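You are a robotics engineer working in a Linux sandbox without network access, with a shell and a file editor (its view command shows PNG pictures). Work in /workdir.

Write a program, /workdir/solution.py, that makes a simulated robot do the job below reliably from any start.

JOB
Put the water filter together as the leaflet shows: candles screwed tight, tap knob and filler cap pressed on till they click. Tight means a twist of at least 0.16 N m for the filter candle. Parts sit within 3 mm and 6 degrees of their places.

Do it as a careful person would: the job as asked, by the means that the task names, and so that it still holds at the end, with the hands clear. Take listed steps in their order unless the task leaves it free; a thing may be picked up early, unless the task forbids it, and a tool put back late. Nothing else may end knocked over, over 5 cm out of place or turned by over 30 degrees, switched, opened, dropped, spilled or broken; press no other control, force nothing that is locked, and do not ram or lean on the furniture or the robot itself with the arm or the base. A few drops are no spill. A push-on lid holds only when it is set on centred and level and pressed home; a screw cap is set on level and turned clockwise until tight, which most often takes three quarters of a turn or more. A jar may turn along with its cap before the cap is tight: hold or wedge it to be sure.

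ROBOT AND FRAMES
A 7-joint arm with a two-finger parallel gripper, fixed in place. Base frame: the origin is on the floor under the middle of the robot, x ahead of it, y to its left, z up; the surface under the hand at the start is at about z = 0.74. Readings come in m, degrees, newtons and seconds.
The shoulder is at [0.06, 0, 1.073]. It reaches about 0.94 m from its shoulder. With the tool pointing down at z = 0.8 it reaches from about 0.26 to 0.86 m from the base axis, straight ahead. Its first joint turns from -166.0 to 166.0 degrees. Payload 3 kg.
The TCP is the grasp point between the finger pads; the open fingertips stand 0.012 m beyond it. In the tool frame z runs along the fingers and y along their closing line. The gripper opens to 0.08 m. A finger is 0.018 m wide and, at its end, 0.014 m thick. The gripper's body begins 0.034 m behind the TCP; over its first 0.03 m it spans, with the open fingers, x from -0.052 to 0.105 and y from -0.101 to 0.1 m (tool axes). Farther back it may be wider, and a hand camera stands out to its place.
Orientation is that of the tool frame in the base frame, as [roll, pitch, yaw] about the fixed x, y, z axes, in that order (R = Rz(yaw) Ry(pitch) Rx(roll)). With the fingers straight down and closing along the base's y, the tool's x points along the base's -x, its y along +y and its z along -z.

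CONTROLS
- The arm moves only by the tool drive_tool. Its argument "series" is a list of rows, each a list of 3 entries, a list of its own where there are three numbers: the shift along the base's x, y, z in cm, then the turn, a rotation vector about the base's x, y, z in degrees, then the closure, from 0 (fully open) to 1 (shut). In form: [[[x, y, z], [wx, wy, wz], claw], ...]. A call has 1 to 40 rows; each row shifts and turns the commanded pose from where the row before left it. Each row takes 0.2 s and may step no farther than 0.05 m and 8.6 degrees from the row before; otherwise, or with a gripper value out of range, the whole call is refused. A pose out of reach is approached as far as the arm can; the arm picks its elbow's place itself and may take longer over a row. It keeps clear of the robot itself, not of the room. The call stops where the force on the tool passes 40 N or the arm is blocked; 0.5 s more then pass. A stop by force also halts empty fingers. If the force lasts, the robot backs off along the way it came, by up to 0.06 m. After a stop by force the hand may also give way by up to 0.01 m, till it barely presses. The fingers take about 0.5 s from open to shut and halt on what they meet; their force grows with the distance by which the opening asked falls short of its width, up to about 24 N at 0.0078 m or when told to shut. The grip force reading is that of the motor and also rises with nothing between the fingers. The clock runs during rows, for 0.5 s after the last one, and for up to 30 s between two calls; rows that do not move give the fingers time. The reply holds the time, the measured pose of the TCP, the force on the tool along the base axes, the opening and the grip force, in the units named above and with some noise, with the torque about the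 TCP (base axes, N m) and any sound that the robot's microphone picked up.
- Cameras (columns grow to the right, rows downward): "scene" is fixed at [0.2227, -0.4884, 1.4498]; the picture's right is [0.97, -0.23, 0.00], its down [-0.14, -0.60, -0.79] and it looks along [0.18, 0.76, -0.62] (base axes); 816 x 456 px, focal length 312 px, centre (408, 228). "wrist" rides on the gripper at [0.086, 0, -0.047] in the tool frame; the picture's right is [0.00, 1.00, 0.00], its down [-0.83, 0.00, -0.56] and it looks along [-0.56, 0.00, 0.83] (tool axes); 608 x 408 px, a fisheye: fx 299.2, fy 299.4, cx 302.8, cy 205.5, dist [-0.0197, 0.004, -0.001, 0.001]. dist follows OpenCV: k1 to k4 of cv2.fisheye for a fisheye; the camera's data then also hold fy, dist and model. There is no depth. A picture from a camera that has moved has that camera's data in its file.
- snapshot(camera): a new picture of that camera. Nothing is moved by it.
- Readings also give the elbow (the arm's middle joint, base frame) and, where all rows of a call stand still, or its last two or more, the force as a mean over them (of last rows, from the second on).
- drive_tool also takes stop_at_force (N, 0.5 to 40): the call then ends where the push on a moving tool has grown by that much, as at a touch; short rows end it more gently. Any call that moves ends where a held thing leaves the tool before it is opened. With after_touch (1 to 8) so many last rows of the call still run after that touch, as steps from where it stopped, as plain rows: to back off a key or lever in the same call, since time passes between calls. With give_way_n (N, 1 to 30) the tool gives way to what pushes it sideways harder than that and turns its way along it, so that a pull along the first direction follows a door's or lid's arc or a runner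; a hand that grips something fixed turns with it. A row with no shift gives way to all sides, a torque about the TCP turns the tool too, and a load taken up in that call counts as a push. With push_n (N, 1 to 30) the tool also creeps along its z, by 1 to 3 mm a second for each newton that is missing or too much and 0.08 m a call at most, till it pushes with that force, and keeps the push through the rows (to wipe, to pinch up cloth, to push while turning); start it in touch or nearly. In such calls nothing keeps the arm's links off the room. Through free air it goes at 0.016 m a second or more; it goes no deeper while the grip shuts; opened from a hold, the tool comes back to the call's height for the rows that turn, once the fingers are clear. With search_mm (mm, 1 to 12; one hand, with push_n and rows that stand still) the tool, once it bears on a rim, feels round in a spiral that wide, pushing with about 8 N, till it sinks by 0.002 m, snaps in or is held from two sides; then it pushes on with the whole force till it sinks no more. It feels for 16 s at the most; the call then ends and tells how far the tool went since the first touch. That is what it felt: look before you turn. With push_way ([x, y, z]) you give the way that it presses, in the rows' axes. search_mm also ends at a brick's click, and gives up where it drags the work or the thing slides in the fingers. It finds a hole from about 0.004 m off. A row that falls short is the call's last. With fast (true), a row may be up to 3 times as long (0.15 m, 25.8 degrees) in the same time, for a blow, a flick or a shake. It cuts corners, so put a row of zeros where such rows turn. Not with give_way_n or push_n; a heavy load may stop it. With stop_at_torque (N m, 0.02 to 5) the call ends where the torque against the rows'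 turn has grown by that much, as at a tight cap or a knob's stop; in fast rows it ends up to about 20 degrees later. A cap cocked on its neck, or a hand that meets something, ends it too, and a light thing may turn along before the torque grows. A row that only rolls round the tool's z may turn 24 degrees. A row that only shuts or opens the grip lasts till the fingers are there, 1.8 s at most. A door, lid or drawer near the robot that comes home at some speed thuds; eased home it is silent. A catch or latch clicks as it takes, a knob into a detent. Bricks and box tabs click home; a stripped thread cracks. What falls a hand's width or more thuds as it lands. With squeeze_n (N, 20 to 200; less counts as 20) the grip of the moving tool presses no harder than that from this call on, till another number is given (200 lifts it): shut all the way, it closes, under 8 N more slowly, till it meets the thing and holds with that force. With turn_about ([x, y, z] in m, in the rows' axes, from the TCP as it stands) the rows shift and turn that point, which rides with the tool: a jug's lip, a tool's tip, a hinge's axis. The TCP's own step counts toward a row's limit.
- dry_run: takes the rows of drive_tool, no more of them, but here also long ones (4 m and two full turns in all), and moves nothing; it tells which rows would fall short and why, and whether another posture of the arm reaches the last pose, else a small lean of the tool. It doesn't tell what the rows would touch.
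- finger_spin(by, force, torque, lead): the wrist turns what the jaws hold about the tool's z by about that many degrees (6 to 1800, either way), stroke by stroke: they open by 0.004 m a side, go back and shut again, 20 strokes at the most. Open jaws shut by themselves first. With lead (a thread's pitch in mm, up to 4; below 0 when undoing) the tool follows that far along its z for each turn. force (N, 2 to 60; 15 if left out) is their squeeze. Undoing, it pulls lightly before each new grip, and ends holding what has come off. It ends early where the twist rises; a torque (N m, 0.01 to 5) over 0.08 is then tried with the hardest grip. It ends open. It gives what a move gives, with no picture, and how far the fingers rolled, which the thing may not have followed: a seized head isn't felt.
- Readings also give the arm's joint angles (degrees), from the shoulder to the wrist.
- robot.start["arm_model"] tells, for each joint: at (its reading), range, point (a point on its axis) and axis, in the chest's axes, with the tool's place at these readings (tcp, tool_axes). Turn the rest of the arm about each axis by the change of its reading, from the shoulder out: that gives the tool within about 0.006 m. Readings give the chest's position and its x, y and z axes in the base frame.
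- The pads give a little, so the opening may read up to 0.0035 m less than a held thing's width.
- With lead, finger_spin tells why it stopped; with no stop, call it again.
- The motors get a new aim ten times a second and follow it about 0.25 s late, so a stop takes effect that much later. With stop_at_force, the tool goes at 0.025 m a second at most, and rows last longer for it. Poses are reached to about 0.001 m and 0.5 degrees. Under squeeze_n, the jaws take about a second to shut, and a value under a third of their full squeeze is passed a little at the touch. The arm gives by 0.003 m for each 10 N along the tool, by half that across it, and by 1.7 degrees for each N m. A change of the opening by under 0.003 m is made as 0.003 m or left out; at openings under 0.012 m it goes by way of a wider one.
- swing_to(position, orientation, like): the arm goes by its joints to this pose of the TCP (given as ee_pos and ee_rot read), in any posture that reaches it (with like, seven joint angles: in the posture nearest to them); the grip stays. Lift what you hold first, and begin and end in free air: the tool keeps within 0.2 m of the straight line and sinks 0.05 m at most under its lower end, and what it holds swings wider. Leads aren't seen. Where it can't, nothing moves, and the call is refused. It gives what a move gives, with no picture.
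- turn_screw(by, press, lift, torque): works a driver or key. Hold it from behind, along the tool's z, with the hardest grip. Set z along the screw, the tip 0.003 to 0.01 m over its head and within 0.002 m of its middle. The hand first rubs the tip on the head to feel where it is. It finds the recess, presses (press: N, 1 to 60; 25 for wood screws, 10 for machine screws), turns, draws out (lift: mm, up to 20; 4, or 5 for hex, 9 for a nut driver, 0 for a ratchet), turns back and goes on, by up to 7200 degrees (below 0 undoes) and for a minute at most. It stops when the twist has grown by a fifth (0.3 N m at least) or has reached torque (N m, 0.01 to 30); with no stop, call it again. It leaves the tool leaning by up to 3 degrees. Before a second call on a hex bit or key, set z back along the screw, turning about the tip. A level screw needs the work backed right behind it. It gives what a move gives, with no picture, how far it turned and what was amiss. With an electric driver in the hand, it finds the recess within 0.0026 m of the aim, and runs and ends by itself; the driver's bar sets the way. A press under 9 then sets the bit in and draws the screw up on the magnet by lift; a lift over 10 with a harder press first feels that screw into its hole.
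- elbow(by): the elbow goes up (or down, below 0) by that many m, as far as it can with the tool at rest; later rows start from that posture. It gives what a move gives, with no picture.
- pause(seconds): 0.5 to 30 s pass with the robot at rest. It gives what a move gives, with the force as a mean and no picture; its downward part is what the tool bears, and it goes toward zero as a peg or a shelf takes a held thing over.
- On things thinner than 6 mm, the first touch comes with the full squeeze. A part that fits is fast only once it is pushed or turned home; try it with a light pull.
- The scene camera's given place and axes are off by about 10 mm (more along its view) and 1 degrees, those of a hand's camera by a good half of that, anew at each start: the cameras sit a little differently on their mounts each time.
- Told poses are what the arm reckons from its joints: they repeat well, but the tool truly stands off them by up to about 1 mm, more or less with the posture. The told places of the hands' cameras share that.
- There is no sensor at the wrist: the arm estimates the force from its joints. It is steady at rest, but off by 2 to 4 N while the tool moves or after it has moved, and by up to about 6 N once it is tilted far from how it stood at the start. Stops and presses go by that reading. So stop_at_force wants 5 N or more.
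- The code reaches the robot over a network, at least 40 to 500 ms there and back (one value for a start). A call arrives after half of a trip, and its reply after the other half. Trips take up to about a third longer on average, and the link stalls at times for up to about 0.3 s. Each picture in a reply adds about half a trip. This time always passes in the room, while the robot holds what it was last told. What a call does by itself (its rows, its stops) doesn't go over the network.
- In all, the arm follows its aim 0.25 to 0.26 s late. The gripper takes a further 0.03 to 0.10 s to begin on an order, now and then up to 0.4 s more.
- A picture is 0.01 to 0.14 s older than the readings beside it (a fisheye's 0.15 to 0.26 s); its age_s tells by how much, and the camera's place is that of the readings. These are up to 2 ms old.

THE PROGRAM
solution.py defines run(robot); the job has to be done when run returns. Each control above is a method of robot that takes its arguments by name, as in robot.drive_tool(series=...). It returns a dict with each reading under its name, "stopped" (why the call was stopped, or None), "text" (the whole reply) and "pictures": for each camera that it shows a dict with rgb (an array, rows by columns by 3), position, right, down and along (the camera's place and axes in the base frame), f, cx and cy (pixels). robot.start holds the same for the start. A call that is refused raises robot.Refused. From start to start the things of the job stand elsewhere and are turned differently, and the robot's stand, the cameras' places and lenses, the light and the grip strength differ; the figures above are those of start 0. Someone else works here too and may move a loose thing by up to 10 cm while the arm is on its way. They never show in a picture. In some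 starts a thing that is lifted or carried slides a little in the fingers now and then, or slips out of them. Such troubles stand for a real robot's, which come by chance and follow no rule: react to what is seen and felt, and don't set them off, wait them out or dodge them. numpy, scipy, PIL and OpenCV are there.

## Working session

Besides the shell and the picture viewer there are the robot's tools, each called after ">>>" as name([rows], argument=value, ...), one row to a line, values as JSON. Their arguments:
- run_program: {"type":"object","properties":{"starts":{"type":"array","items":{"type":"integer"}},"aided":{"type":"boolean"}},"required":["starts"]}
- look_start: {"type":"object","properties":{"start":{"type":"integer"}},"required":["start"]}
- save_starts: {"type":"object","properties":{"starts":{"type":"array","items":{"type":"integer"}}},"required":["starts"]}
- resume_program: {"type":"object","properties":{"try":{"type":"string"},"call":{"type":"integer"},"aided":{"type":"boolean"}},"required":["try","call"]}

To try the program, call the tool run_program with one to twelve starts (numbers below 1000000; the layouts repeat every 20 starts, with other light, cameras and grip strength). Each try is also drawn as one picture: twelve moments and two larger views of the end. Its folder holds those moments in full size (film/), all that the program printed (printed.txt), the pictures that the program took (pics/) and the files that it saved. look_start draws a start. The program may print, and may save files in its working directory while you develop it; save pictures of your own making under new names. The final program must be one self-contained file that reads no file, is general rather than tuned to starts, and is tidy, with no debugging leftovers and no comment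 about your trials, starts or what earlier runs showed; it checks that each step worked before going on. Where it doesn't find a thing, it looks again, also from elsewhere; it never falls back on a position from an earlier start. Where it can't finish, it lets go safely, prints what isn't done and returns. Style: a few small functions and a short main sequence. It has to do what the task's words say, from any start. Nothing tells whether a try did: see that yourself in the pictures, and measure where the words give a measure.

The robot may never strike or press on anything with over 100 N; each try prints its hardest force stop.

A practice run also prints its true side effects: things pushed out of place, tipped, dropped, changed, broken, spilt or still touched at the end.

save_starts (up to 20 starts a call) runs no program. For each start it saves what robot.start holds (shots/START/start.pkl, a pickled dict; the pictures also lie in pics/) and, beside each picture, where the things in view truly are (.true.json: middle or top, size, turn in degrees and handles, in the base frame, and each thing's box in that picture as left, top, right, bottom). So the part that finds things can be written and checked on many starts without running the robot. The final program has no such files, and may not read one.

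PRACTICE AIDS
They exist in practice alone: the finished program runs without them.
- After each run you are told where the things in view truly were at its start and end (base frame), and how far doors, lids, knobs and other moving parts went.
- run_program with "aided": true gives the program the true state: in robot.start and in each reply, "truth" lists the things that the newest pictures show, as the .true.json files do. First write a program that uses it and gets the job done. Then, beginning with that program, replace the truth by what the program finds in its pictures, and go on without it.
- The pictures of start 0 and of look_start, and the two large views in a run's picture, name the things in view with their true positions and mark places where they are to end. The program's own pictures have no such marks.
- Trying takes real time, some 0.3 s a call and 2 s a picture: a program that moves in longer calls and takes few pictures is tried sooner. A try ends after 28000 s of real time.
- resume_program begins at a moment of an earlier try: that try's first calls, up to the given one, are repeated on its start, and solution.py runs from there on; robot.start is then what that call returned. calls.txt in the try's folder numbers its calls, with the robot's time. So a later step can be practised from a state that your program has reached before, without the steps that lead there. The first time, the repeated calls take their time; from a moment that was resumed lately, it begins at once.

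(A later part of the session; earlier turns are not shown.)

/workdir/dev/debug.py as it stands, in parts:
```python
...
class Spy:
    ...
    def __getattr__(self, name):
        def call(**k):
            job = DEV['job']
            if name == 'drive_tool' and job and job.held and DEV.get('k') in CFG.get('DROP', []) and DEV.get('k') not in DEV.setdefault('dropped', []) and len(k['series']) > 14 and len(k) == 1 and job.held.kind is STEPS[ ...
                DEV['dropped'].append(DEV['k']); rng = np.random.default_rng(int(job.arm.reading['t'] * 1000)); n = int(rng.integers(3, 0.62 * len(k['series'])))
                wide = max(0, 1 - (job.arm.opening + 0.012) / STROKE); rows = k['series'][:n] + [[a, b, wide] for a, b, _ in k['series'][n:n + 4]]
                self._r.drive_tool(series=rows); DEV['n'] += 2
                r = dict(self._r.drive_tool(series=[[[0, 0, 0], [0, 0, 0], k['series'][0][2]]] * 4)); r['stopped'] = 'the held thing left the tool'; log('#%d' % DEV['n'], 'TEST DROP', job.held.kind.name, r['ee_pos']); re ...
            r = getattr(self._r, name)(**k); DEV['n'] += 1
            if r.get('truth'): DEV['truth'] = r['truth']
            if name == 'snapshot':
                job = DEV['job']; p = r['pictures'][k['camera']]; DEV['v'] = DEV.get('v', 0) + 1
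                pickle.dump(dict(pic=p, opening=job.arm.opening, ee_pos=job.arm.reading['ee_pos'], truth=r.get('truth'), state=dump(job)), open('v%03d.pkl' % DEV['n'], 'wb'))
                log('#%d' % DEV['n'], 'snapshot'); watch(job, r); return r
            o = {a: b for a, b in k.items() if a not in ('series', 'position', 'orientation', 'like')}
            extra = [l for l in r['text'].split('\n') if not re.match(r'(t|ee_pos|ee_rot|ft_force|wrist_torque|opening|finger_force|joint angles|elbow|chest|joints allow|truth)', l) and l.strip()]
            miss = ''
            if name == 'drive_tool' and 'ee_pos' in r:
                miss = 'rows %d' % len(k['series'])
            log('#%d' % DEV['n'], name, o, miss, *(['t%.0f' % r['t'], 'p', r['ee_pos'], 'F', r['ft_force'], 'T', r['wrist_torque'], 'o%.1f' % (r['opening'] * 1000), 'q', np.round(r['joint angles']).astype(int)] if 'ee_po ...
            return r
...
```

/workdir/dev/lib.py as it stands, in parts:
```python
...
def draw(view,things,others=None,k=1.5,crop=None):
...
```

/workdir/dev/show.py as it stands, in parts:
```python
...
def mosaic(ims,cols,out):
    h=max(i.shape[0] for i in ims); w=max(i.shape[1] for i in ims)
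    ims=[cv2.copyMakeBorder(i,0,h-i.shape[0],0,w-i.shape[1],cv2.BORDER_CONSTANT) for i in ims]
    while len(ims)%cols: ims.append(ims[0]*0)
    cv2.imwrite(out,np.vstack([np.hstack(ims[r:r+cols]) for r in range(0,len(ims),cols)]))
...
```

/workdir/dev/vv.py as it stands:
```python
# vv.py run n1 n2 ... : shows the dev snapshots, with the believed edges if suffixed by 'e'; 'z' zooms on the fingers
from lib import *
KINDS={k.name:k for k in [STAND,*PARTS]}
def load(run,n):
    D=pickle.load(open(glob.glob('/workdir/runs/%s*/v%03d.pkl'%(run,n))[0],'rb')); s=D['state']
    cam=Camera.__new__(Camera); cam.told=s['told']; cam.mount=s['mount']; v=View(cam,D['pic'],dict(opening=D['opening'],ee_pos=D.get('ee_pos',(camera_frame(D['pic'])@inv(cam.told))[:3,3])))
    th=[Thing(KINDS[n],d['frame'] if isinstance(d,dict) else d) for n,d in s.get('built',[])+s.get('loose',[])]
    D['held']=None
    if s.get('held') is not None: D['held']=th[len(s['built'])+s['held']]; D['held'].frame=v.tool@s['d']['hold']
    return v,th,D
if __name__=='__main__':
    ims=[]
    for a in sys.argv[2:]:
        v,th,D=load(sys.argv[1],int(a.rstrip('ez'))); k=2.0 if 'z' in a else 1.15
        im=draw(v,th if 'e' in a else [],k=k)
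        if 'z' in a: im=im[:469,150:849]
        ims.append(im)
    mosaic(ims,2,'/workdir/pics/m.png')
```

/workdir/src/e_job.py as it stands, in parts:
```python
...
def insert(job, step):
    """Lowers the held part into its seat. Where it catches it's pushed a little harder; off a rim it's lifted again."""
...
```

>>> run_program(starts=[58,59,60,61,62,63,64,65,66,67,68,69], aided=true)

```text
start 58: the program ran to its end; ended at 1004 s after 356 calls; force stops 0; side effects: none; picture: runs/030_start58/film.png
truly, at the start (base frame, m): drip dish middle [0.336, 0.477, 0.747], turned -66.0 degrees; drip grid middle [0.437, 0.387, 0.749], turned -42.0 degrees; clear lower tank middle [0.202, 0.675, 0.79], turned -61.0 degrees; mineral cartridge middle [0.256, 0.536, 0.778], turned -49.0 degrees; blue upper tank middle [0.351, 0.816, 0.778], turned -43.0 degrees; red sealing washer middle [0.52, 0.364, 0.744], turned -59.0 degrees; red sealing washer middle [0.7, 0.313, 0.744], turned -52.0 degrees; red sealing washer middle [0.613, 0.282, 0.744], turned -28.0 degrees; filter cover middle [0.72, 0.427, 0.762], turned -45.0 degrees; green filler sieve middle [0.483, 0.308, 0.755], turned -45.0 degrees; blue tap knob middle [0.631, 0.16, 0.749], turned -52.0 degrees; filter candle middle [0.594, 0.417, 0.777], turned -46.0 degrees; filter candle middle [0.646, 0.349, 0.777], turned -62.0 degrees; filter candle middle [0.72, 0.243, 0.777], turned -33.0 degrees; blue filler cap middle [0.558, 0.243, 0.754], turned -46.0 degrees
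truly, at the end (base frame, m): drip dish middle [0.446, 0.503, 0.754], turned -45.0 degrees; drip grid middle [0.446, 0.504, 0.76], turned -45.0 degrees; clear lower tank middle [0.494, 0.551, 0.874], turned -45.0 degrees; mineral cartridge middle [0.515, 0.573, 0.866], turned -69.0 degrees; blue upper tank middle [0.514, 0.572, 0.95], turned -45.0 degrees; filter cover middle [0.515, 0.572, 1.003], turned -45.0 degrees; green filler sieve middle [0.515, 0.572, 1.02], turned -44.0 degrees; blue tap knob middle [0.447, 0.503, 0.871], turned 28.0 degrees; blue filler cap middle [0.515, 0.572, 1.044], turned -25.0 degrees
DONE

start 59: the program ran to its end; ended at 40 s after 22 calls; force stops 0; side effects: none; picture: runs/030_start59/film.png
truly, at the start (base frame, m): drip dish middle [0.326, 0.436, 0.747], turned -44.0 degrees; drip grid middle [0.411, 0.375, 0.749], turned -52.0 degrees; clear lower tank middle [0.19, 0.67, 0.79], turned -56.0 degrees; mineral cartridge middle [0.263, 0.529, 0.778], turned -62.0 degrees; blue upper tank middle [0.361, 0.836, 0.778], turned -23.0 degrees; red sealing washer middle [0.533, 0.37, 0.744], turned -52.0 degrees; red sealing washer middle [0.678, 0.296, 0.744], turned -33.0 degrees; red sealing washer middle [0.599, 0.316, 0.744], turned -45.0 degrees; filter cover middle [0.749, 0.537, 0.762], turned -39.0 degrees; green filler sieve middle [0.479, 0.299, 0.755], turned -52.0 degrees; blue tap knob middle [0.716, 0.257, 0.749], turned -12.0 degrees; filter candle middle [0.624, 0.398, 0.777], turned -45.0 degrees; filter candle middle [0.731, 0.383, 0.777], turned -8.0 degrees; filter candle middle [0.769, 0.298, 0.777], turned -46.0 degrees; blue filler cap middle [0.548, 0.25, 0.754], turned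 -34.0 degrees
truly, at the end (base frame, m): drip dish middle [0.326, 0.436, 0.747], turned -44.0 degrees; drip grid middle [0.411, 0.375, 0.749], turned -52.0 degrees; clear lower tank middle [0.19, 0.67, 0.79], turned -56.0 degrees; mineral cartridge middle [0.263, 0.529, 0.778], turned -62.0 degrees; blue upper tank middle [0.361, 0.836, 0.778], turned -23.0 degrees; red sealing washer middle [0.533, 0.37, 0.744], turned -52.0 degrees; red sealing washer middle [0.678, 0.296, 0.744], turned -33.0 degrees; red sealing washer middle [0.599, 0.316, 0.744], turned -45.0 degrees; filter cover middle [0.749, 0.537, 0.762], turned -39.0 degrees; green filler sieve middle [0.479, 0.299, 0.755], turned -52.0 degrees; blue tap knob middle [0.716, 0.257, 0.749], turned -12.0 degrees; filter candle middle [0.624, 0.398, 0.777], turned -45.0 degrees; filter candle middle [0.731, 0.383, 0.777], turned -8.0 degrees; filter candle middle [0.769, 0.298, 0.777], turned -46.0 degrees; blue filler cap middle [0.548, 0.25, 0.754], turned -34.0 degrees
FAILED Trouble("the stand isn't in sight")

start 60: the program ran to its end; ended at 922 s after 345 calls; force stops 0; side effects: none; picture: runs/030_start60/film.png
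truly, at the start (base frame, m): drip dish middle [0.324, 0.45, 0.747], turned -34.0 degrees; drip grid middle [0.429, 0.382, 0.749], turned -34.0 degrees; clear lower tank middle [0.231, 0.699, 0.79], turned -44.0 degrees; mineral cartridge middle [0.292, 0.549, 0.778], turned -42.0 degrees; blue upper tank middle [0.393, 0.798, 0.778], turned -66.0 degrees; red sealing washer middle [0.55, 0.358, 0.744], turned -12.0 degrees; red sealing washer middle [0.605, 0.31, 0.744], turned -53.0 degrees; red sealing washer middle [0.643, 0.27, 0.744], turned -40.0 degrees; filter cover middle [0.758, 0.419, 0.762], turned -54.0 degrees; green filler sieve middle [0.484, 0.293, 0.755], turned -56.0 degrees; blue tap knob middle [0.654, 0.198, 0.749], turned -48.0 degrees; filter candle middle [0.603, 0.421, 0.777], turned -52.0 degrees; filter candle middle [0.662, 0.335, 0.777], turned -54.0 degrees; filter candle middle [0.725, 0.254, 0.777], turned -61.0 degrees; blue filler cap middle [0.561, 0.223, 0.754], turned -45.0 degrees; filter stand middle [0.488, 0.544, 0.785], turned -45.0 degrees
truly, at the end (base frame, m): drip dish middle [0.447, 0.504, 0.754], turned -45.0 degrees; drip grid middle [0.447, 0.504, 0.76], turned -45.0 degrees; clear lower tank middle [0.494, 0.55, 0.874], turned -45.0 degrees; mineral cartridge middle [0.515, 0.572, 0.866], turned -32.0 degrees; blue upper tank middle [0.515, 0.571, 0.95], turned -45.0 degrees; filter cover middle [0.516, 0.571, 1.003], turned -45.0 degrees; green filler sieve middle [0.515, 0.572, 1.02], turned -46.0 degrees; blue tap knob middle [0.447, 0.503, 0.871], turned -57.0 degrees; blue filler cap middle [0.515, 0.572, 1.044], turned -14.0 degrees; filter stand middle [0.488, 0.544, 0.785], turned -45.0 degrees
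DONE

start 61: the program ran to its end; ended at 1012 s after 340 calls; force stops 0; side effects: none; picture: runs/030_start61/film.png
truly, at the start (base frame, m): drip dish middle [0.326, 0.451, 0.747], turned -48.0 degrees; drip grid middle [0.442, 0.384, 0.749], turned -33.0 degrees; clear lower tank middle [0.202, 0.695, 0.79], turned -60.0 degrees; mineral cartridge middle [0.269, 0.528, 0.778], turned -43.0 degrees; red sealing washer middle [0.534, 0.342, 0.744], turned -39.0 degrees; red sealing washer middle [0.627, 0.328, 0.744], turned -36.0 degrees; red sealing washer middle [0.663, 0.271, 0.744], turned -69.0 degrees; filter cover middle [0.794, 0.438, 0.762], turned -57.0 degrees; green filler sieve middle [0.484, 0.292, 0.755], turned -42.0 degrees; blue tap knob middle [0.65, 0.166, 0.749], turned -58.0 degrees; filter candle middle [0.605, 0.388, 0.777], turned -50.0 degrees; filter candle middle [0.695, 0.357, 0.777], turned -25.0 degrees; filter candle middle [0.767, 0.303, 0.777], turned -69.0 degrees; blue filler cap middle [0.552, 0.246, 0.754], turned -45.0 degrees
truly, at the end (base frame, m): drip dish middle [0.447, 0.504, 0.754], turned -45.0 degrees; drip grid middle [0.447, 0.504, 0.76], turned -46.0 degrees; clear lower tank middle [0.494, 0.551, 0.874], turned -45.0 degrees; blue upper tank middle [0.516, 0.572, 0.95], turned -46.0 degrees; filter cover middle [0.515, 0.572, 1.003], turned -46.0 degrees; green filler sieve middle [0.515, 0.574, 1.02], turned -63.0 degrees; blue tap knob middle [0.447, 0.504, 0.871], turned 42.0 degrees; blue filler cap middle [0.515, 0.574, 1.045], turned -26.0 degrees
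FAILED Trouble("the filler cap doesn't click")

start 62: the program ran to its end; ended at 1010 s after 359 calls; force stops 0; side effects: none; picture: runs/030_start62/film.png
truly, at the start (base frame, m): drip dish middle [0.315, 0.495, 0.747], turned -12.0 degrees; drip grid middle [0.423, 0.366, 0.749], turned -45.0 degrees; clear lower tank middle [0.205, 0.706, 0.79], turned -46.0 degrees; mineral cartridge middle [0.347, 0.616, 0.778], turned -38.0 degrees; blue upper tank middle [0.391, 0.839, 0.778], turned -19.0 degrees; red sealing washer middle [0.52, 0.37, 0.744], turned -42.0 degrees; red sealing washer middle [0.595, 0.301, 0.744], turned -45.0 degrees; red sealing washer middle [0.685, 0.242, 0.744], turned -41.0 degrees; filter cover middle [0.722, 0.431, 0.762], turned -54.0 degrees; green filler sieve middle [0.494, 0.284, 0.755], turned -60.0 degrees; blue tap knob middle [0.601, 0.152, 0.749], turned -46.0 degrees; filter candle middle [0.604, 0.374, 0.777], turned -56.0 degrees; filter candle middle [0.662, 0.324, 0.777], turned -48.0 degrees; filter candle middle [0.731, 0.274, 0.777], turned -54.0 degrees; blue filler cap middle [0.577, 0.232, 0.754], turned -39.0 degrees
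truly, at the end (base frame, m): drip dish middle [0.447, 0.505, 0.754], turned -45.0 degrees; drip grid middle [0.446, 0.505, 0.76], turned -45.0 degrees; clear lower tank middle [0.494, 0.551, 0.874], turned -45.0 degrees; mineral cartridge middle [0.515, 0.573, 0.866], turned 53.0 degrees; blue upper tank middle [0.515, 0.573, 0.95], turned -44.0 degrees; filter cover middle [0.514, 0.573, 1.003], turned -44.0 degrees; green filler sieve middle [0.514, 0.574, 1.02], turned -59.0 degrees; blue tap knob middle [0.447, 0.503, 0.871], turned 54.0 degrees; blue filler cap middle [0.514, 0.574, 1.044], turned -18.0 degrees
DONE

start 63: the program ran to its end; ended at 563 s after 245 calls; force stops 0; side effects: none; picture: runs/030_start63/film.png
truly, at the start (base frame, m): drip dish middle [0.31, 0.455, 0.747], turned -48.0 degrees; drip grid middle [0.415, 0.399, 0.749], turned -50.0 degrees; clear lower tank middle [0.211, 0.692, 0.79], turned -41.0 degrees; mineral cartridge middle [0.274, 0.551, 0.778], turned -54.0 degrees; blue upper tank middle [0.437, 0.819, 0.778], turned -40.0 degrees; red sealing washer middle [0.554, 0.347, 0.744], turned -65.0 degrees; red sealing washer middle [0.607, 0.31, 0.744], turned -44.0 degrees; red sealing washer middle [0.693, 0.231, 0.744], turned -23.0 degrees; filter cover middle [0.782, 0.422, 0.762], turned -56.0 degrees; green filler sieve middle [0.484, 0.311, 0.755], turned -44.0 degrees; blue tap knob middle [0.664, 0.185, 0.749], turned -39.0 degrees; filter candle middle [0.573, 0.415, 0.777], turned -30.0 degrees; filter candle middle [0.66, 0.369, 0.777], turned -44.0 degrees; filter candle middle [0.733, 0.275, 0.777], turned -33.0 degrees; blue filler cap middle [0.557, 0.235, 0.754], turned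 -52.0 degrees; filter stand middle [0.488, 0.545, 0.785], turned -45.0 degrees
truly, at the end (base frame, m): drip dish middle [0.447, 0.504, 0.754], turned -45.0 degrees; drip grid middle [0.447, 0.504, 0.76], turned -45.0 degrees; clear lower tank middle [0.494, 0.55, 0.874], turned -45.0 degrees; mineral cartridge middle [0.515, 0.572, 0.866], turned -74.0 degrees; blue upper tank middle [0.515, 0.572, 0.95], turned -45.0 degrees; filter cover middle [0.356, 0.434, 0.762], turned -45.0 degrees; green filler sieve middle [0.451, 0.317, 0.755], turned -44.0 degrees; blue tap knob middle [0.447, 0.503, 0.871], turned 81.0 degrees; filter candle middle [0.175, 0.657, 0.777], turned 10.0 degrees; filter candle middle [0.239, 0.529, 0.777], turned -4.0 degrees; filter candle middle [0.733, 0.275, 0.777], turned -33.0 degrees; blue filler cap middle [0.557, 0.235, 0.754], turned -52.0 degrees; filter stand middle [0.488, 0.545, 0.785], turned -45.0 degrees
FAILED Trouble('the hand has no room to take the sealing washer')

start 64: the program ran to its end; ended at 516 s after 248 calls; force stops 0; side effects: none; picture: runs/030_start64/film.png
truly, at the start (base frame, m): drip dish middle [0.334, 0.459, 0.747], turned -23.0 degrees; drip grid middle [0.395, 0.372, 0.749], turned -38.0 degrees; clear lower tank middle [0.221, 0.682, 0.79], turned -34.0 degrees; mineral cartridge middle [0.257, 0.52, 0.778], turned -35.0 degrees; blue upper tank middle [0.394, 0.783, 0.778], turned -59.0 degrees; red sealing washer middle [0.517, 0.357, 0.744], turned -25.0 degrees; red sealing washer middle [0.599, 0.304, 0.744], turned -33.0 degrees; red sealing washer middle [0.644, 0.204, 0.744], turned -44.0 degrees; filter cover middle [0.782, 0.454, 0.762],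 turned -47.0 degrees; green filler sieve middle [0.459, 0.313, 0.755], turned -52.0 degrees; blue tap knob middle [0.696, 0.236, 0.749], turned -9.0 degrees; filter candle middle [0.607, 0.414, 0.777], turned -58.0 degrees; filter candle middle [0.652, 0.347, 0.777], turned -52.0 degrees; filter candle middle [0.749, 0.271, 0.777], turned -40.0 degrees; blue filler cap middle [0.548, 0.254, 0.754], turned -47.0 degrees; filter stand middle [0.488, 0.545, 0.785], turned -45.0 degrees
truly, at the end (base frame, m): drip dish middle [0.446, 0.504, 0.754], turned -45.0 degrees; drip grid middle [0.445, 0.504, 0.76], turned -45.0 degrees; clear lower tank middle [0.494, 0.551, 0.874], turned -45.0 degrees; mineral cartridge middle [0.515, 0.573, 0.866], turned -87.0 degrees; blue upper tank middle [0.515, 0.573, 0.95], turned -44.0 degrees; red sealing washer middle [0.472, 0.614, 0.92], turned 29.0 degrees; red sealing washer middle [0.514, 0.573, 0.938], turned 83.0 degrees; filter cover middle [0.782, 0.454, 0.762], turned -47.0 degrees; green filler sieve middle [0.442, 0.327, 0.755], turned -52.0 degrees; blue tap knob middle [0.447, 0.503, 0.871], turned 71.0 degrees; filter candle middle [0.176, 0.657, 0.777], turned -42.0 degrees; filter candle middle [0.24, 0.528, 0.777], turned -15.0 degrees; filter candle middle [0.749, 0.271, 0.777], turned -40.0 degrees; blue filler cap middle [0.548, 0.254, 0.754], turned -47.0 degrees; filter stand middle [0.488, 0.545, 0.785], turned -45.0 degrees
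FAILED Trouble('the hand has no room to take the sealing washer')

start 65: the program ran to its end; ended at 1088 s after 365 calls; force stops 0; side effects: none; picture: runs/030_start65/film.png
truly, at the start (base frame, m): drip dish middle [0.332, 0.46, 0.747], turned -58.0 degrees; drip grid middle [0.442, 0.379, 0.749], turned -50.0 degrees; clear lower tank middle [0.193, 0.676, 0.79], turned -57.0 degrees; mineral cartridge middle [0.277, 0.538, 0.778], turned -38.0 degrees; blue upper tank middle [0.383, 0.784, 0.778], turned -65.0 degrees; red sealing washer middle [0.536, 0.336, 0.744], turned -46.0 degrees; red sealing washer middle [0.618, 0.316, 0.744], turned -41.0 degrees; red sealing washer middle [0.611, 0.249, 0.744], turned -45.0 degrees; filter cover middle [0.765, 0.475, 0.762], turned -18.0 degrees; green filler sieve middle [0.483, 0.287, 0.755], turned -39.0 degrees; blue tap knob middle [0.668, 0.2, 0.749], turned -45.0 degrees; filter candle middle [0.576, 0.405, 0.777], turned -67.0 degrees; filter candle middle [0.663, 0.358, 0.777], turned -57.0 degrees; filter candle middle [0.705, 0.295, 0.777], turned -20.0 degrees; blue filler cap middle [0.544, 0.228, 0.754], turned -49.0 degrees; filter stand middle [0.488, 0.544, 0.785], turned -45.0 degrees
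truly, at the end (base frame, m): drip dish middle [0.446, 0.504, 0.754], turned -45.0 degrees; drip grid middle [0.446, 0.504, 0.76], turned -45.0 degrees; clear lower tank middle [0.494, 0.551, 0.874], turned -45.0 degrees; mineral cartridge middle [0.515, 0.572, 0.866], turned -57.0 degrees; blue upper tank middle [0.515, 0.572, 0.95], turned -45.0 degrees; filter cover middle [0.514, 0.572, 1.003], turned -45.0 degrees; green filler sieve middle [0.514, 0.573, 1.02], turned -49.0 degrees; blue tap knob middle [0.446, 0.503, 0.871], turned 75.0 degrees; blue filler cap middle [0.514, 0.573, 1.044], turned -18.0 degrees; filter stand middle [0.488, 0.544, 0.785], turned -45.0 degrees
DONE

start 66: the program ran to its end; ended at 226 s after 103 calls; force stops 0; side effects: none; picture: runs/030_start66/film.png
truly, at the start (base frame, m): drip dish middle [0.327, 0.456, 0.747], turned -33.0 degrees; drip grid middle [0.43, 0.364, 0.749], turned -53.0 degrees; clear lower tank middle [0.206, 0.69, 0.79], turned -24.0 degrees; mineral cartridge middle [0.272, 0.53, 0.778], turned -47.0 degrees; blue upper tank middle [0.409, 0.819, 0.778], turned -42.0 degrees; red sealing washer middle [0.546, 0.352, 0.744], turned -29.0 degrees; red sealing washer middle [0.59, 0.295, 0.744], turned -43.0 degrees; red sealing washer middle [0.652, 0.28, 0.744], turned -53.0 degrees; filter cover middle [0.774, 0.469, 0.762], turned -38.0 degrees; green filler sieve middle [0.49, 0.289, 0.755], turned -37.0 degrees; blue tap knob middle [0.618, 0.135, 0.749], turned -56.0 degrees; filter candle middle [0.609, 0.394, 0.777], turned -57.0 degrees; filter candle middle [0.667, 0.361, 0.777], turned -64.0 degrees; filter candle middle [0.753, 0.281, 0.777], turned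 -22.0 degrees; blue filler cap middle [0.543, 0.227, 0.754], turned -43.0 degrees
truly, at the end (base frame, m): drip dish middle [0.447, 0.504, 0.754], turned -45.0 degrees; drip grid middle [0.446, 0.504, 0.76], turned -44.0 degrees; clear lower tank middle [0.495, 0.552, 0.874], turned -45.0 degrees; mineral cartridge middle [0.272, 0.53, 0.778], turned -47.0 degrees; blue upper tank middle [0.409, 0.819, 0.778], turned -42.0 degrees; red sealing washer middle [0.546, 0.352, 0.744], turned -29.0 degrees; red sealing washer middle [0.59, 0.295, 0.744], turned -43.0 degrees; red sealing washer middle [0.652, 0.28, 0.744], turned -53.0 degrees; filter cover middle [0.774, 0.469, 0.762], turned -38.0 degrees; green filler sieve middle [0.49, 0.289, 0.755], turned -37.0 degrees; blue tap knob middle [0.447, 0.504, 0.872], turned 53.0 degrees; filter candle middle [0.609, 0.394, 0.777], turned -57.0 degrees; filter candle middle [0.667, 0.361, 0.777], turned -64.0 degrees; filter candle middle [0.753, 0.281, 0.777], turned -22.0 degrees; blue filler cap middle [0.543, 0.227, 0.754], turned -43.0 degrees
FAILED Trouble("the tap knob doesn't click")

start 67: the program ran to its end; ended at 1044 s after 330 calls; force stops 0; side effects: none; picture: runs/030_start67/film.png
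truly, at the start (base frame, m): drip dish middle [0.348, 0.464, 0.747], turned -58.0 degrees; drip grid middle [0.444, 0.388, 0.749], turned -37.0 degrees; clear lower tank middle [0.188, 0.668, 0.79], turned -53.0 degrees; mineral cartridge middle [0.252, 0.525, 0.778], turned -61.0 degrees; blue upper tank middle [0.39, 0.817, 0.778], turned -39.0 degrees; red sealing washer middle [0.55, 0.354, 0.744], turned -21.0 degrees; red sealing washer middle [0.595, 0.301, 0.744], turned -45.0 degrees; red sealing washer middle [0.678, 0.267, 0.744], turned -48.0 degrees; filter cover middle [0.711, 0.431, 0.762], turned -42.0 degrees; green filler sieve middle [0.474, 0.298, 0.755], turned -48.0 degrees; blue tap knob middle [0.646, 0.144, 0.749], turned -12.0 degrees; filter candle middle [0.587, 0.404, 0.777], turned -32.0 degrees; filter candle middle [0.655, 0.329, 0.777], turned -29.0 degrees; filter candle middle [0.766, 0.275, 0.777], turned -46.0 degrees; blue filler cap middle [0.57, 0.234, 0.754], turned -49.0 degrees; filter stand middle [0.488, 0.544, 0.785], turned -45.0 degrees
truly, at the end (base frame, m): drip dish middle [0.447, 0.504, 0.754], turned -45.0 degrees; drip grid middle [0.446, 0.504, 0.76], turned -45.0 degrees; clear lower tank middle [0.495, 0.551, 0.874], turned -45.0 degrees; mineral cartridge middle [0.516, 0.572, 0.866], turned -71.0 degrees; blue upper tank middle [0.516, 0.572, 0.95], turned -45.0 degrees; filter cover middle [0.516, 0.572, 1.003], turned -45.0 degrees; green filler sieve middle [0.516, 0.573, 1.02], turned -38.0 degrees; blue tap knob middle [0.447, 0.504, 0.871], turned 98.0 degrees; blue filler cap middle [0.516, 0.573, 1.044], turned -18.0 degrees; filter stand middle [0.488, 0.544, 0.785], turned -45.0 degrees
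DONE

start 68: the program ran to its end; ended at 992 s after 366 calls; force stops 0; side effects: none; picture: runs/030_start68/film.png
truly, at the start (base frame, m): drip dish middle [0.291, 0.5, 0.747], turned -42.0 degrees; drip grid middle [0.373, 0.419, 0.749], turned -33.0 degrees; clear lower tank middle [0.206, 0.681, 0.79], turned -39.0 degrees; mineral cartridge middle [0.317, 0.59, 0.778], turned -63.0 degrees; blue upper tank middle [0.4, 0.793, 0.778], turned -71.0 degrees; red sealing washer middle [0.546, 0.33, 0.744], turned -49.0 degrees; red sealing washer middle [0.507, 0.271, 0.744], turned -13.0 degrees; red sealing washer middle [0.617, 0.317, 0.744], turned -21.0 degrees; filter cover middle [0.762, 0.395, 0.762], turned -36.0 degrees; green filler sieve middle [0.441, 0.336, 0.755], turned -58.0 degrees; blue tap knob middle [0.625, 0.193, 0.749], turned -42.0 degrees; filter candle middle [0.573, 0.416, 0.777], turned -43.0 degrees; filter candle middle [0.618, 0.46, 0.777], turned -61.0 degrees; filter candle middle [0.701, 0.299, 0.777], turned -61.0 degrees; blue filler cap middle [0.557, 0.226, 0.754], turned -46.0 degrees
truly, at the end (base frame, m): drip dish middle [0.446, 0.504, 0.754], turned -45.0 degrees; drip grid middle [0.446, 0.504, 0.76], turned -45.0 degrees; clear lower tank middle [0.494, 0.55, 0.874], turned -45.0 degrees; mineral cartridge middle [0.515, 0.572, 0.866], turned -75.0 degrees; blue upper tank middle [0.515, 0.571, 0.95], turned -45.0 degrees; filter cover middle [0.515, 0.572, 1.003], turned -45.0 degrees; green filler sieve middle [0.514, 0.572, 1.02], turned -48.0 degrees; blue tap knob middle [0.446, 0.503, 0.871], turned 77.0 degrees; blue filler cap middle [0.514, 0.572, 1.044], turned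 -16.0 degrees
DONE

start 69: the program ran to its end; ended at 1085 s after 387 calls; force stops 0; side effects: none; picture: runs/030_start69/film.png
truly, at the start (base frame, m): drip dish middle [0.574, 0.098, 0.747], turned -81.0 degrees; drip grid middle [0.56, -0.023, 0.749], turned -101.0 degrees; clear lower tank middle [0.656, 0.359, 0.79], turned -89.0 degrees; mineral cartridge middle [0.625, 0.193, 0.778], turned -70.0 degrees; blue upper tank middle [0.852, 0.28, 0.778], turned -84.0 degrees; red sealing washer middle [0.712, -0.129, 0.744], turned -104.0 degrees; red sealing washer middle [0.654, -0.183, 0.744], turned -93.0 degrees; red sealing washer middle [0.651, -0.264, 0.744], turned -87.0 degrees; filter cover middle [0.842, -0.272, 0.762], turned -87.0 degrees; green filler sieve middle [0.546, -0.138, 0.755], turned -98.0 degrees; blue tap knob middle [0.602, -0.352, 0.749], turned -98.0 degrees; filter candle middle [0.775, -0.125, 0.777], turned -94.0 degrees; filter candle middle [0.737, -0.229, 0.777], turned -98.0 degrees; filter candle middle [0.674, -0.339, 0.777], turned -77.0 degrees; blue filler cap middle [0.566, -0.247, 0.754], turned -86.0 degrees
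truly, at the end (base frame, m): drip dish middle [0.673, 0.041, 0.754], turned -90.0 degrees; drip grid middle [0.673, 0.041, 0.76], turned -91.0 degrees; clear lower tank middle [0.738, 0.041, 0.874], turned -90.0 degrees; mineral cartridge middle [0.768, 0.042, 0.866], turned -110.0 degrees; blue upper tank middle [0.768, 0.041, 0.95], turned -90.0 degrees; filter cover middle [0.769, 0.042, 1.003], turned -90.0 degrees; green filler sieve middle [0.77, 0.043, 1.02], turned -77.0 degrees; blue tap knob middle [0.671, 0.041, 0.871], turned 32.0 degrees; blue filler cap middle [0.77, 0.043, 1.044], turned -47.0 degrees
DONE
```

```bash
cd /workdir; grep "\. stand\|calibrated" runs/030_start59/log.txt | cut -c1-160; echo; awk '/checkpoint 14/{p=1} p' runs/030_start61/log.txt | grep -v snapshot | sed "s/ T \[[^]]*\]//; s/drive_tool//; s/ q \[[^]]*\]//; s/  */ /g" | cut -c1-200 | sed -n '12,34p'; echo;  awk '/checkpoint 3/{p=1} p' runs/030_start66/log.txt | grep -v snapshot | sed "s/ T \[[^]]*\]//; s/drive_tool//; s/ q \[[^]]*\]//; s/  */ /g" | cut -c1-200 | sed -n '12,34p'
```

```text
   . stand stand m0.22 S [ 604.3 -543.4  740. ] up [-0.  0.] yaw -72.4 H [ 272.  -467.5  319.6] 
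   . stand stand m0.20 S [   45.7 -1024.2   740. ] up [0. 0.] yaw -139.6 H [ 258.4 -724.9  317.4] 
   . stand stand m0.28 S [202.2 711.6 740. ] up [0. 0.] yaw -56.0 H [-356.2  236.5  431. ] 

 . base sieve m0.86 S [ -1.2 -0.7 264.5] up [-0. -0.] yaw -0.8 H [ 2. 0.4 86.1] err [-1. 0.3 -0.9] tilt 0
#323 {'stop_at_force': 6} rows 10 t974 p [0.5147, 0.5725, 1.0648] F [-0.4, -0.5, -2.0] o20.4 
#324 {'stop_at_force': 6} rows 10 t977 p [0.5139, 0.5725, 1.0646] F [1.9, -1.0, -1.0] o20.4 
 . load 0 0.5 px 0.00 cap m0.60 S [ -0.7 -1.2 298.6] up [-0.4 0.1] yaw 19.2 H [ 1.2 -0.1 27. ] err [-0.1 -0.3 -0.8] tilt 1
#326 {'stop_at_force': 5} rows 8 t980 p [0.5138, 0.573, 1.0566] F [1.2, -1.4, -0.4] o20.4 stopped in row 6: FORCE
 . in [-0.2 0.5 0.2] cap m0.00 S [ -1.6 -0.6 290.3] up [-0.3 0.1] yaw 19.2 H [ 0.4 -0.1 27.3] err [-0.2 -0.2 -1.1] tilt 0
#327 {} rows 3 t981 p [0.5138, 0.573, 1.0566] F [0.8, -1.4, -1.3] o26.4 |heard: snap
#328 {} rows 7 t983 p [0.5138, 0.5726, 1.1066] F [1.7, -0.1, -1.8] o26.4 
 . seated [-0.8 -0.2 0.2] 0.4 cap m0.73 S [ -2. -0.9 290.2] up [-0.3 -0.2] yaw -0.8 H [-0. 0.4 77.4] err [-0.8 -0.2 -1.2] tilt 0
#330 {} rows 5 t986 p [0.5139, 0.5744, 1.0883] F [-0.9, 0.2, -2.5] o0.0 
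#331 {'stop_at_force': 6} rows 8 t988 p [0.5129, 0.5731, 1.0747] F [0.1, 0.2, -0.7] o0.0 
#332 {'stop_at_force': 16} rows 10 t990 p [0.5142, 0.5719, 1.0708] F [0.0, 0.1, 0.8] o0.0 stopped in row 7: FORCE
#333 {} rows 3 t992 p [0.5134, 0.5719, 1.0712] F [0.4, 0.3, -1.1] o0.0 
#334 {'stop_at_force': 24} rows 9 t994 p [0.5129, 0.5733, 1.071] F [-2.5, -0.5, 0.4] o0.0 stopped in row 7: FORCE
#335 {} rows 3 t996 p [0.5126, 0.5746, 1.0713] F [-0.4, -1.0, -1.8] o0.0 
#336 {'stop_at_force': 32} rows 9 t998 p [0.5127, 0.5742, 1.071] F [-2.6, 0.4, 22.9] o0.0 
#337 {} rows 3 t1000 p [0.5128, 0.575, 1.0712] F [-0.5, -1.2, -1.5] o0.0 
#338 {} rows 13 t1003 p [0.5122, 0.5751, 1.1207] F [0.3, 1.0, -2.2] o0.0 
FAILED Traceback (most recent call last):
 File "solution.py", line 1485, in run
 try: assemble(job, STEPS[k])
 ~~~~~~~~^^^^^^^^^^^^^^^
 File "solution.py", line 1374, in assemble

 . load 1 0.8 px 0.11 knob m0.41 S [ -1.9 -97.1 159.3] up [-0.3 2. ] yaw 109.2 H [ 1.3 0. 19.6] err [-0.6 0.5 0.5] tilt 0
 . base tank m0.58 S [-0.4 -0.2 84. ] up [-0. -0.] yaw -0.1 H [-82.4 -16.9 107.7] err [-0.3 1.7 0.2] tilt 0
#84 {'stop_at_force': 6} rows 11 t186 p [0.4443, 0.503, 0.8941] F [0.6, -1.2, 1.3] o25.1 
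#85 {'stop_at_force': 6} rows 10 t189 p [0.4448, 0.5039, 0.894] F [0.5, 0.5, 0.9] o25.1 
 . load 0 0.3 px 0.00 knob m0.51 S [ -0.9 -97.2 134.2] up [0.1 0. ] yaw 110.2 H [ 0.9 0. 19.6] err [-0.1 0.5 0.5] tilt 0
#87 {'stop_at_force': 5} rows 8 t191 p [0.445, 0.5036, 0.8882] F [1.4, -2.6, -0.3] o25.1 stopped in row 5: FORCE
 . in [-0. -0.1 3.8] knob m0.00 S [ -0.5 -97.2 128.3] up [ 0. -0.1] yaw 109.7 H [ 0.9 0. 19.8] err [-0.9 1.2 0.5] tilt 0
#88 {'stop_at_force': 10} rows 4 t192 p [0.4456, 0.5038, 0.8836] F [0.1, -2.9, 2.6] o25.1 
 . in [ 0.6 0.1 -0.8] knob m0.00 S [ -0.2 -96.8 123.6] up [-0.2 0.3] yaw 110.1 H [ 0.9 0. 19.8] err [-0.3 0.3 0.9] tilt 1
#89 {} rows 3 t193 p [0.4456, 0.5038, 0.8836] F [0.7, -1.2, 0.6] o31.3 |heard: snap
#90 {} rows 7 t196 p [0.4451, 0.5039, 0.9333] F [1.1, 0.1, -1.6] o31.3 
 . seated [-0.4 -0.8 1. ] 0.9 knob m0.55 S [ -0.9 -98. 125.2] up [ 0.7 -0.5] yaw -0.1 H [ 8.1 0.5 67.4] err [-1.7 0.8 2.5] tilt 0
#92 {} rows 21 t200 p [0.4802, 0.5418, 0.9118] F [-0.2, -1.8, 1.3] o79.9 
#93 {'stop_at_force': 6} rows 8 t203 p [0.4817, 0.5399, 0.8978] F [0.8, -1.3, 0.4] o79.9 
#94 {'stop_at_force': 6} rows 10 t205 p [0.4816, 0.5407, 0.8969] F [0.3, -0.5, 0.6] o79.9 
#95 {'stop_at_force': 16} rows 9 t207 p [0.4808, 0.5404, 0.8936] F [-1.1, -2.2, 1.7] o79.9 stopped in row 5: FORCE
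#96 {} rows 3 t208 p [0.4797, 0.5418, 0.8937] F [1.7, -2.7, 1.2] o79.9 
#97 {'stop_at_force': 24} rows 9 t210 p [0.4796, 0.5421, 0.8929] F [-0.3, 0.4, 3.5] o79.9 stopped in row 6: FORCE
#98 {} rows 3 t211 p [0.4797, 0.5418, 0.8933] F [-0.5, -1.1, 4.0] o79.9 
#99 {'stop_at_force': 32} rows 9 t214 p [0.4794, 0.5418, 0.8926] F [-10.6, -8.6, 30.2] o79.9 
#100 {} rows 3 t215 p [0.4793, 0.5415, 0.8932] F [-1.3, -3.2, 5.6] o79.9 
#101 {} rows 13 t218 p [0.4804, 0.5414, 0.9422] F [0.9, -0.5, 0.2] o79.9 
FAILED Traceback (most recent call last):
```

```bash
cd /workdir/dev; ls ../runs/030_start59/v* | xargs -n1 basename | tr '\n' ' '; python3 vv.py 030_start59 2 4 6 9
```

```text
v002.pkl v004.pkl v006.pkl v008.pkl v010.pkl v014.pkl v018.pkl v020.pkl v022.pkl Traceback (most recent call last):
  File "/workdir/dev/vv.py", line 14, in <module>
    v,th,D=load(sys.argv[1],int(a.rstrip('ez'))); k=2.0 if 'z' in a else 1.15
           ~~~~^^^^^^^^^^^^^^^^^^^^^^^^^^^^^^^^^
  File "/workdir/dev/vv.py", line 5, in load
    D=pickle.load(open(glob.glob('/workdir/runs/%s*/v%03d.pkl'%(run,n))[0],'rb')); s=D['state']
                       ~~~~~~~~~~~~~~~~~~~~~~~~~~~~~~~~~~~~~~~~~~~~~~~~^^^
IndexError: list index out of range
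```

```bash
cd /workdir; for f in runs/0{24,25,26,29,30}*/log.txt; do awk '/=== checkpoint/{k=$3} /stop_at_force/{match($0,/force.: [0-9]+/); f=substr($0,RSTART+8,RLENGTH-8)} /heard/{match($0,/heard: [a-z ,]*/); print "k" k, "F" f, substr($0,RSTART,RLENGTH)}' $f; done | sort | uniq -c; cd dev; python3 vv.py 030_start59 2 4 6 8
```

```text
      1 k0 F6 heard: thud
      1 k1 F6 heard: thud
      1 k12 F6 heard: thud
      1 k13 F6 heard: thud
     27 k14 F16 heard: snap
      1 k14 F5 heard: snap
      1 k14 F6 heard: thud
      1 k3 F10 heard: snap
     38 k3 F16 heard: snap
      1 k3 F5 heard: snap
      1 k3 F6 heard: thud
      3 k8 F6 heard: thud
      1 k9 F6 heard: thud
```

View /workdir/pics/m.png

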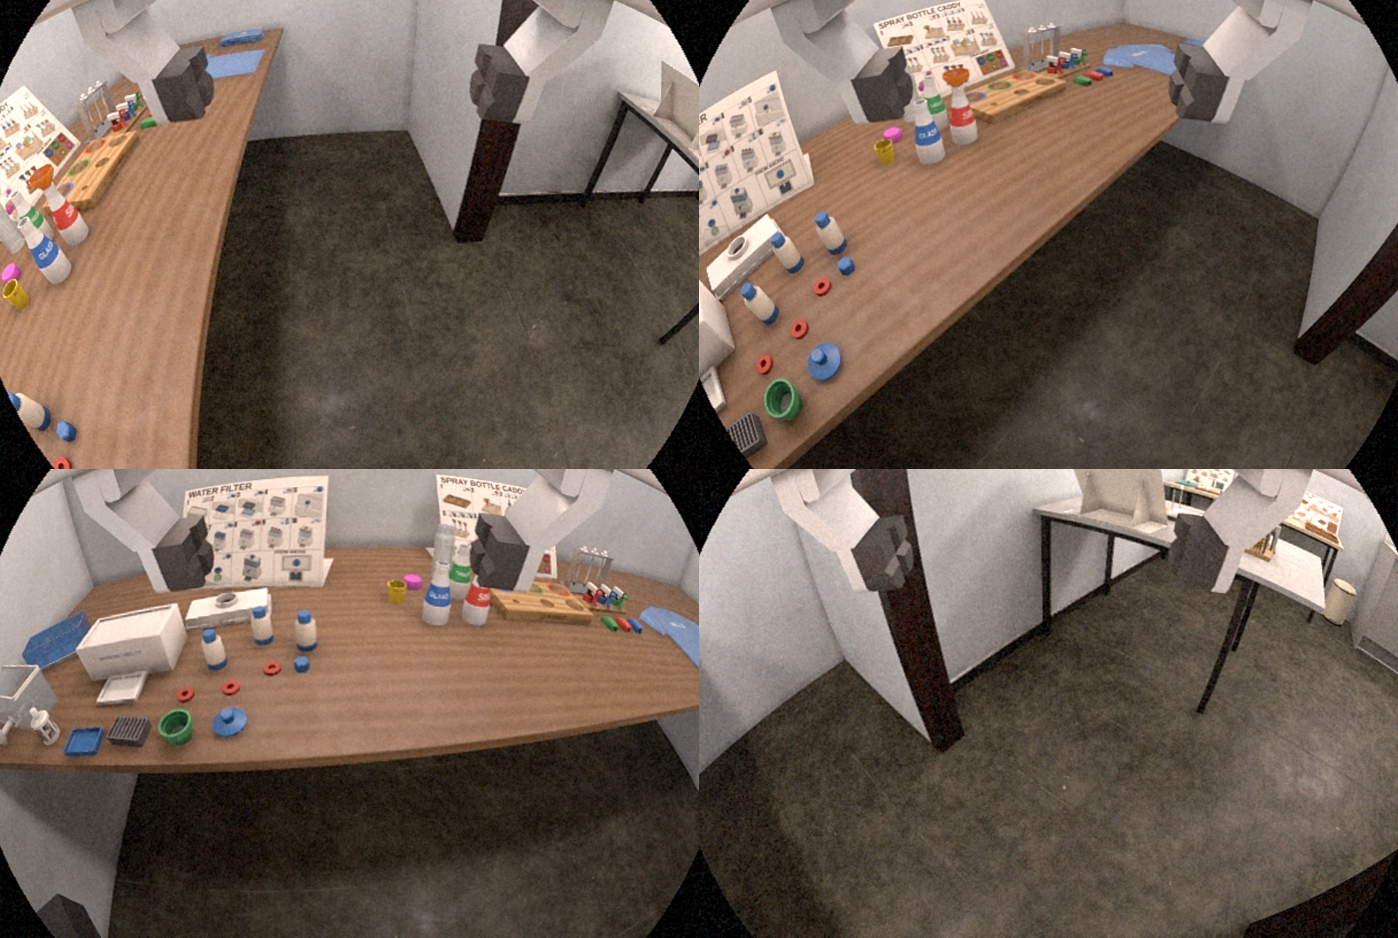

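```bash
cd /workdir/dev; head -3 ../runs/030_start59/log.txt | cut -c1-200; cat > /tmp/x.py <<'E'
import sys; sys.path.insert(0,'/workdir/dev')
from vv import *
ims=[]
for n in 20,22:
    v,th,D=load('030_start59',n); ims.append(draw(v,[],k=1.15)); ims.append(cv2.resize(np.uint8(255*np.dstack([v.colours['blue'],v.colours['white'],v.colours['red']])),None,fx=1.15,fy=1.15)[::-1,::-1])
mosaic(ims,2,'/workdir/pics/m.png')
E
python3 /tmp/x.py
```

```text
#1 drive_tool {} rows 13 t3 p [0.4777, -0.0462, 1.103] F [0.0, 0.2, 0.0] T [0.03, -0.18, 0.05] o79.9 q [ -8 -28   4 144  -6  57  50] 
#2 snapshot
#3 drive_tool {} rows 11 t6 p [0.4775, -0.0459, 1.103] F [-0.2, 0.2, 0.3] T [0.1, -0.41, 0.09] o79.9 q [  2 -30  -8 146  -5  54   4] 
```

View /workdir/pics/m.png

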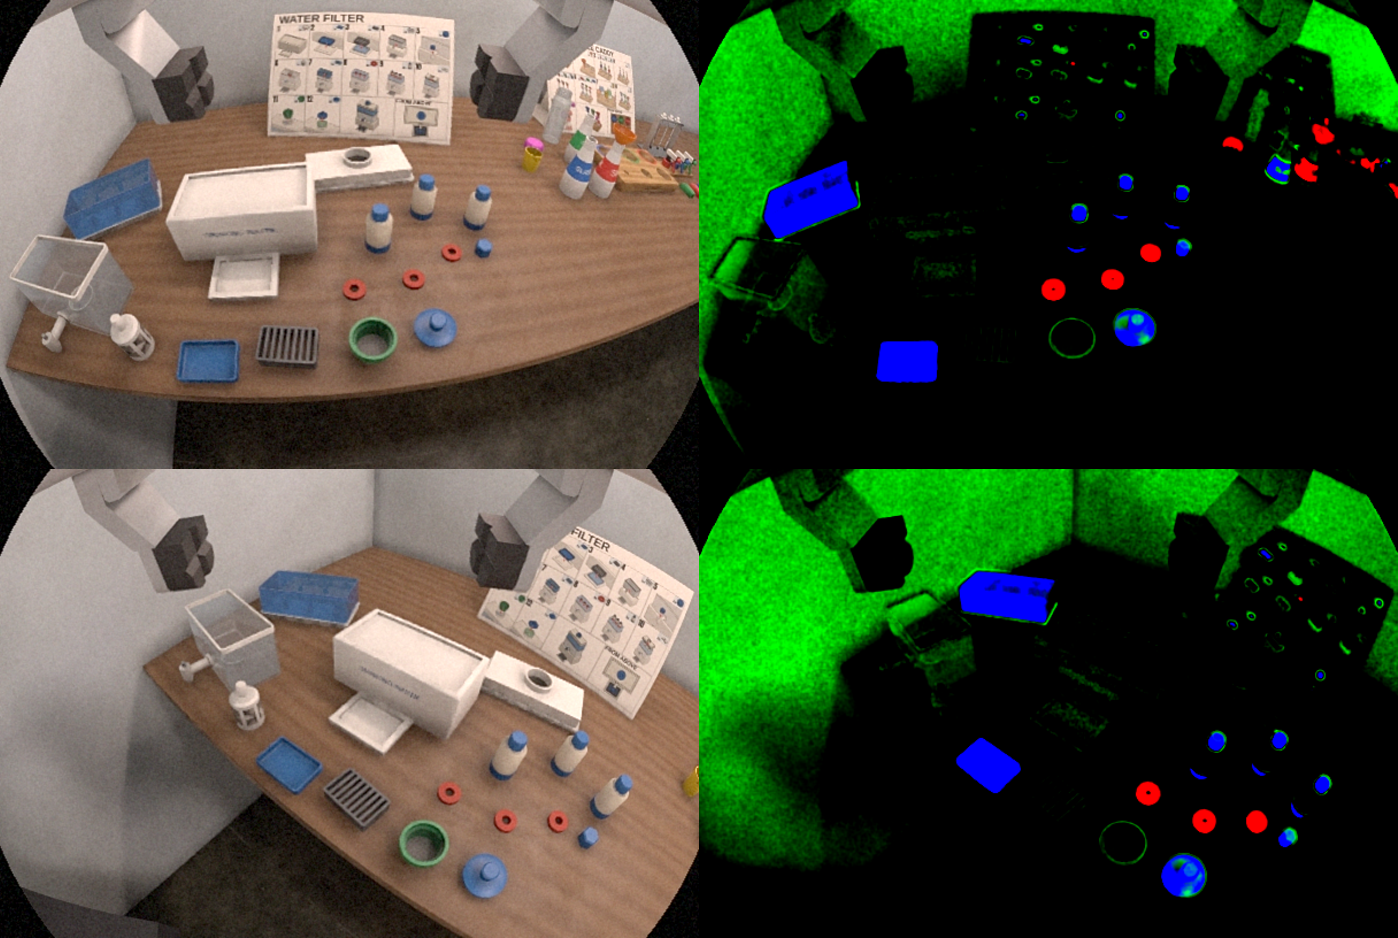

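```bash
cd /workdir; ls shots | tr '\n' ' '; ls shots/$(ls shots | head -1) shots/$(ls shots | head -1)/pics
```

```text
0 1 10 11 12 13 14 15 16 17 18 19 2 3 4 5 6 7 8 9 shots/0:
pics
start.pkl

shots/0/pics:
000_scene.json
000_scene.png
000_scene.true.json
000_wrist.json
000_wrist.png
000_wrist.true.json
```

>>> save_starts(starts=[200,201,202,203,204,205,206,207,208,209,210,211,212,213,214,215,216,217,218,219])

```text
shots/200: start.pkl, pics/000_scene.true.json, pics/000_wrist.true.json
shots/201: start.pkl, pics/000_scene.true.json, pics/000_wrist.true.json
shots/202: start.pkl, pics/000_scene.true.json, pics/000_wrist.true.json
shots/203: start.pkl, pics/000_scene.true.json, pics/000_wrist.true.json
shots/204: start.pkl, pics/000_scene.true.json, pics/000_wrist.true.json
shots/205: start.pkl, pics/000_scene.true.json, pics/000_wrist.true.json
shots/206: start.pkl, pics/000_scene.true.json, pics/000_wrist.true.json
shots/207: start.pkl, pics/000_scene.true.json, pics/000_wrist.true.json
shots/208: start.pkl, pics/000_scene.true.json, pics/000_wrist.true.json
shots/209: start.pkl, pics/000_scene.true.json, pics/000_wrist.true.json
shots/210: start.pkl, pics/000_scene.true.json, pics/000_wrist.true.json
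shots/211: start.pkl, pics/000_scene.true.json, pics/000_wrist.true.json
shots/212: start.pkl, pics/000_scene.true.json, pics/000_wrist.true.json
shots/213: start.pkl, pics/000_scene.true.json, pics/000_wrist.true.json
shots/214: start.pkl, pics/000_scene.true.json, pics/000_wrist.true.json
shots/215: start.pkl, pics/000_scene.true.json, pics/000_wrist.true.json
shots/216: start.pkl, pics/000_scene.true.json, pics/000_wrist.true.json
shots/217: start.pkl, pics/000_scene.true.json, pics/000_wrist.true.json
shots/218: start.pkl, pics/000_scene.true.json, pics/000_wrist.true.json
shots/219: start.pkl, pics/000_scene.true.json, pics/000_wrist.true.json
```

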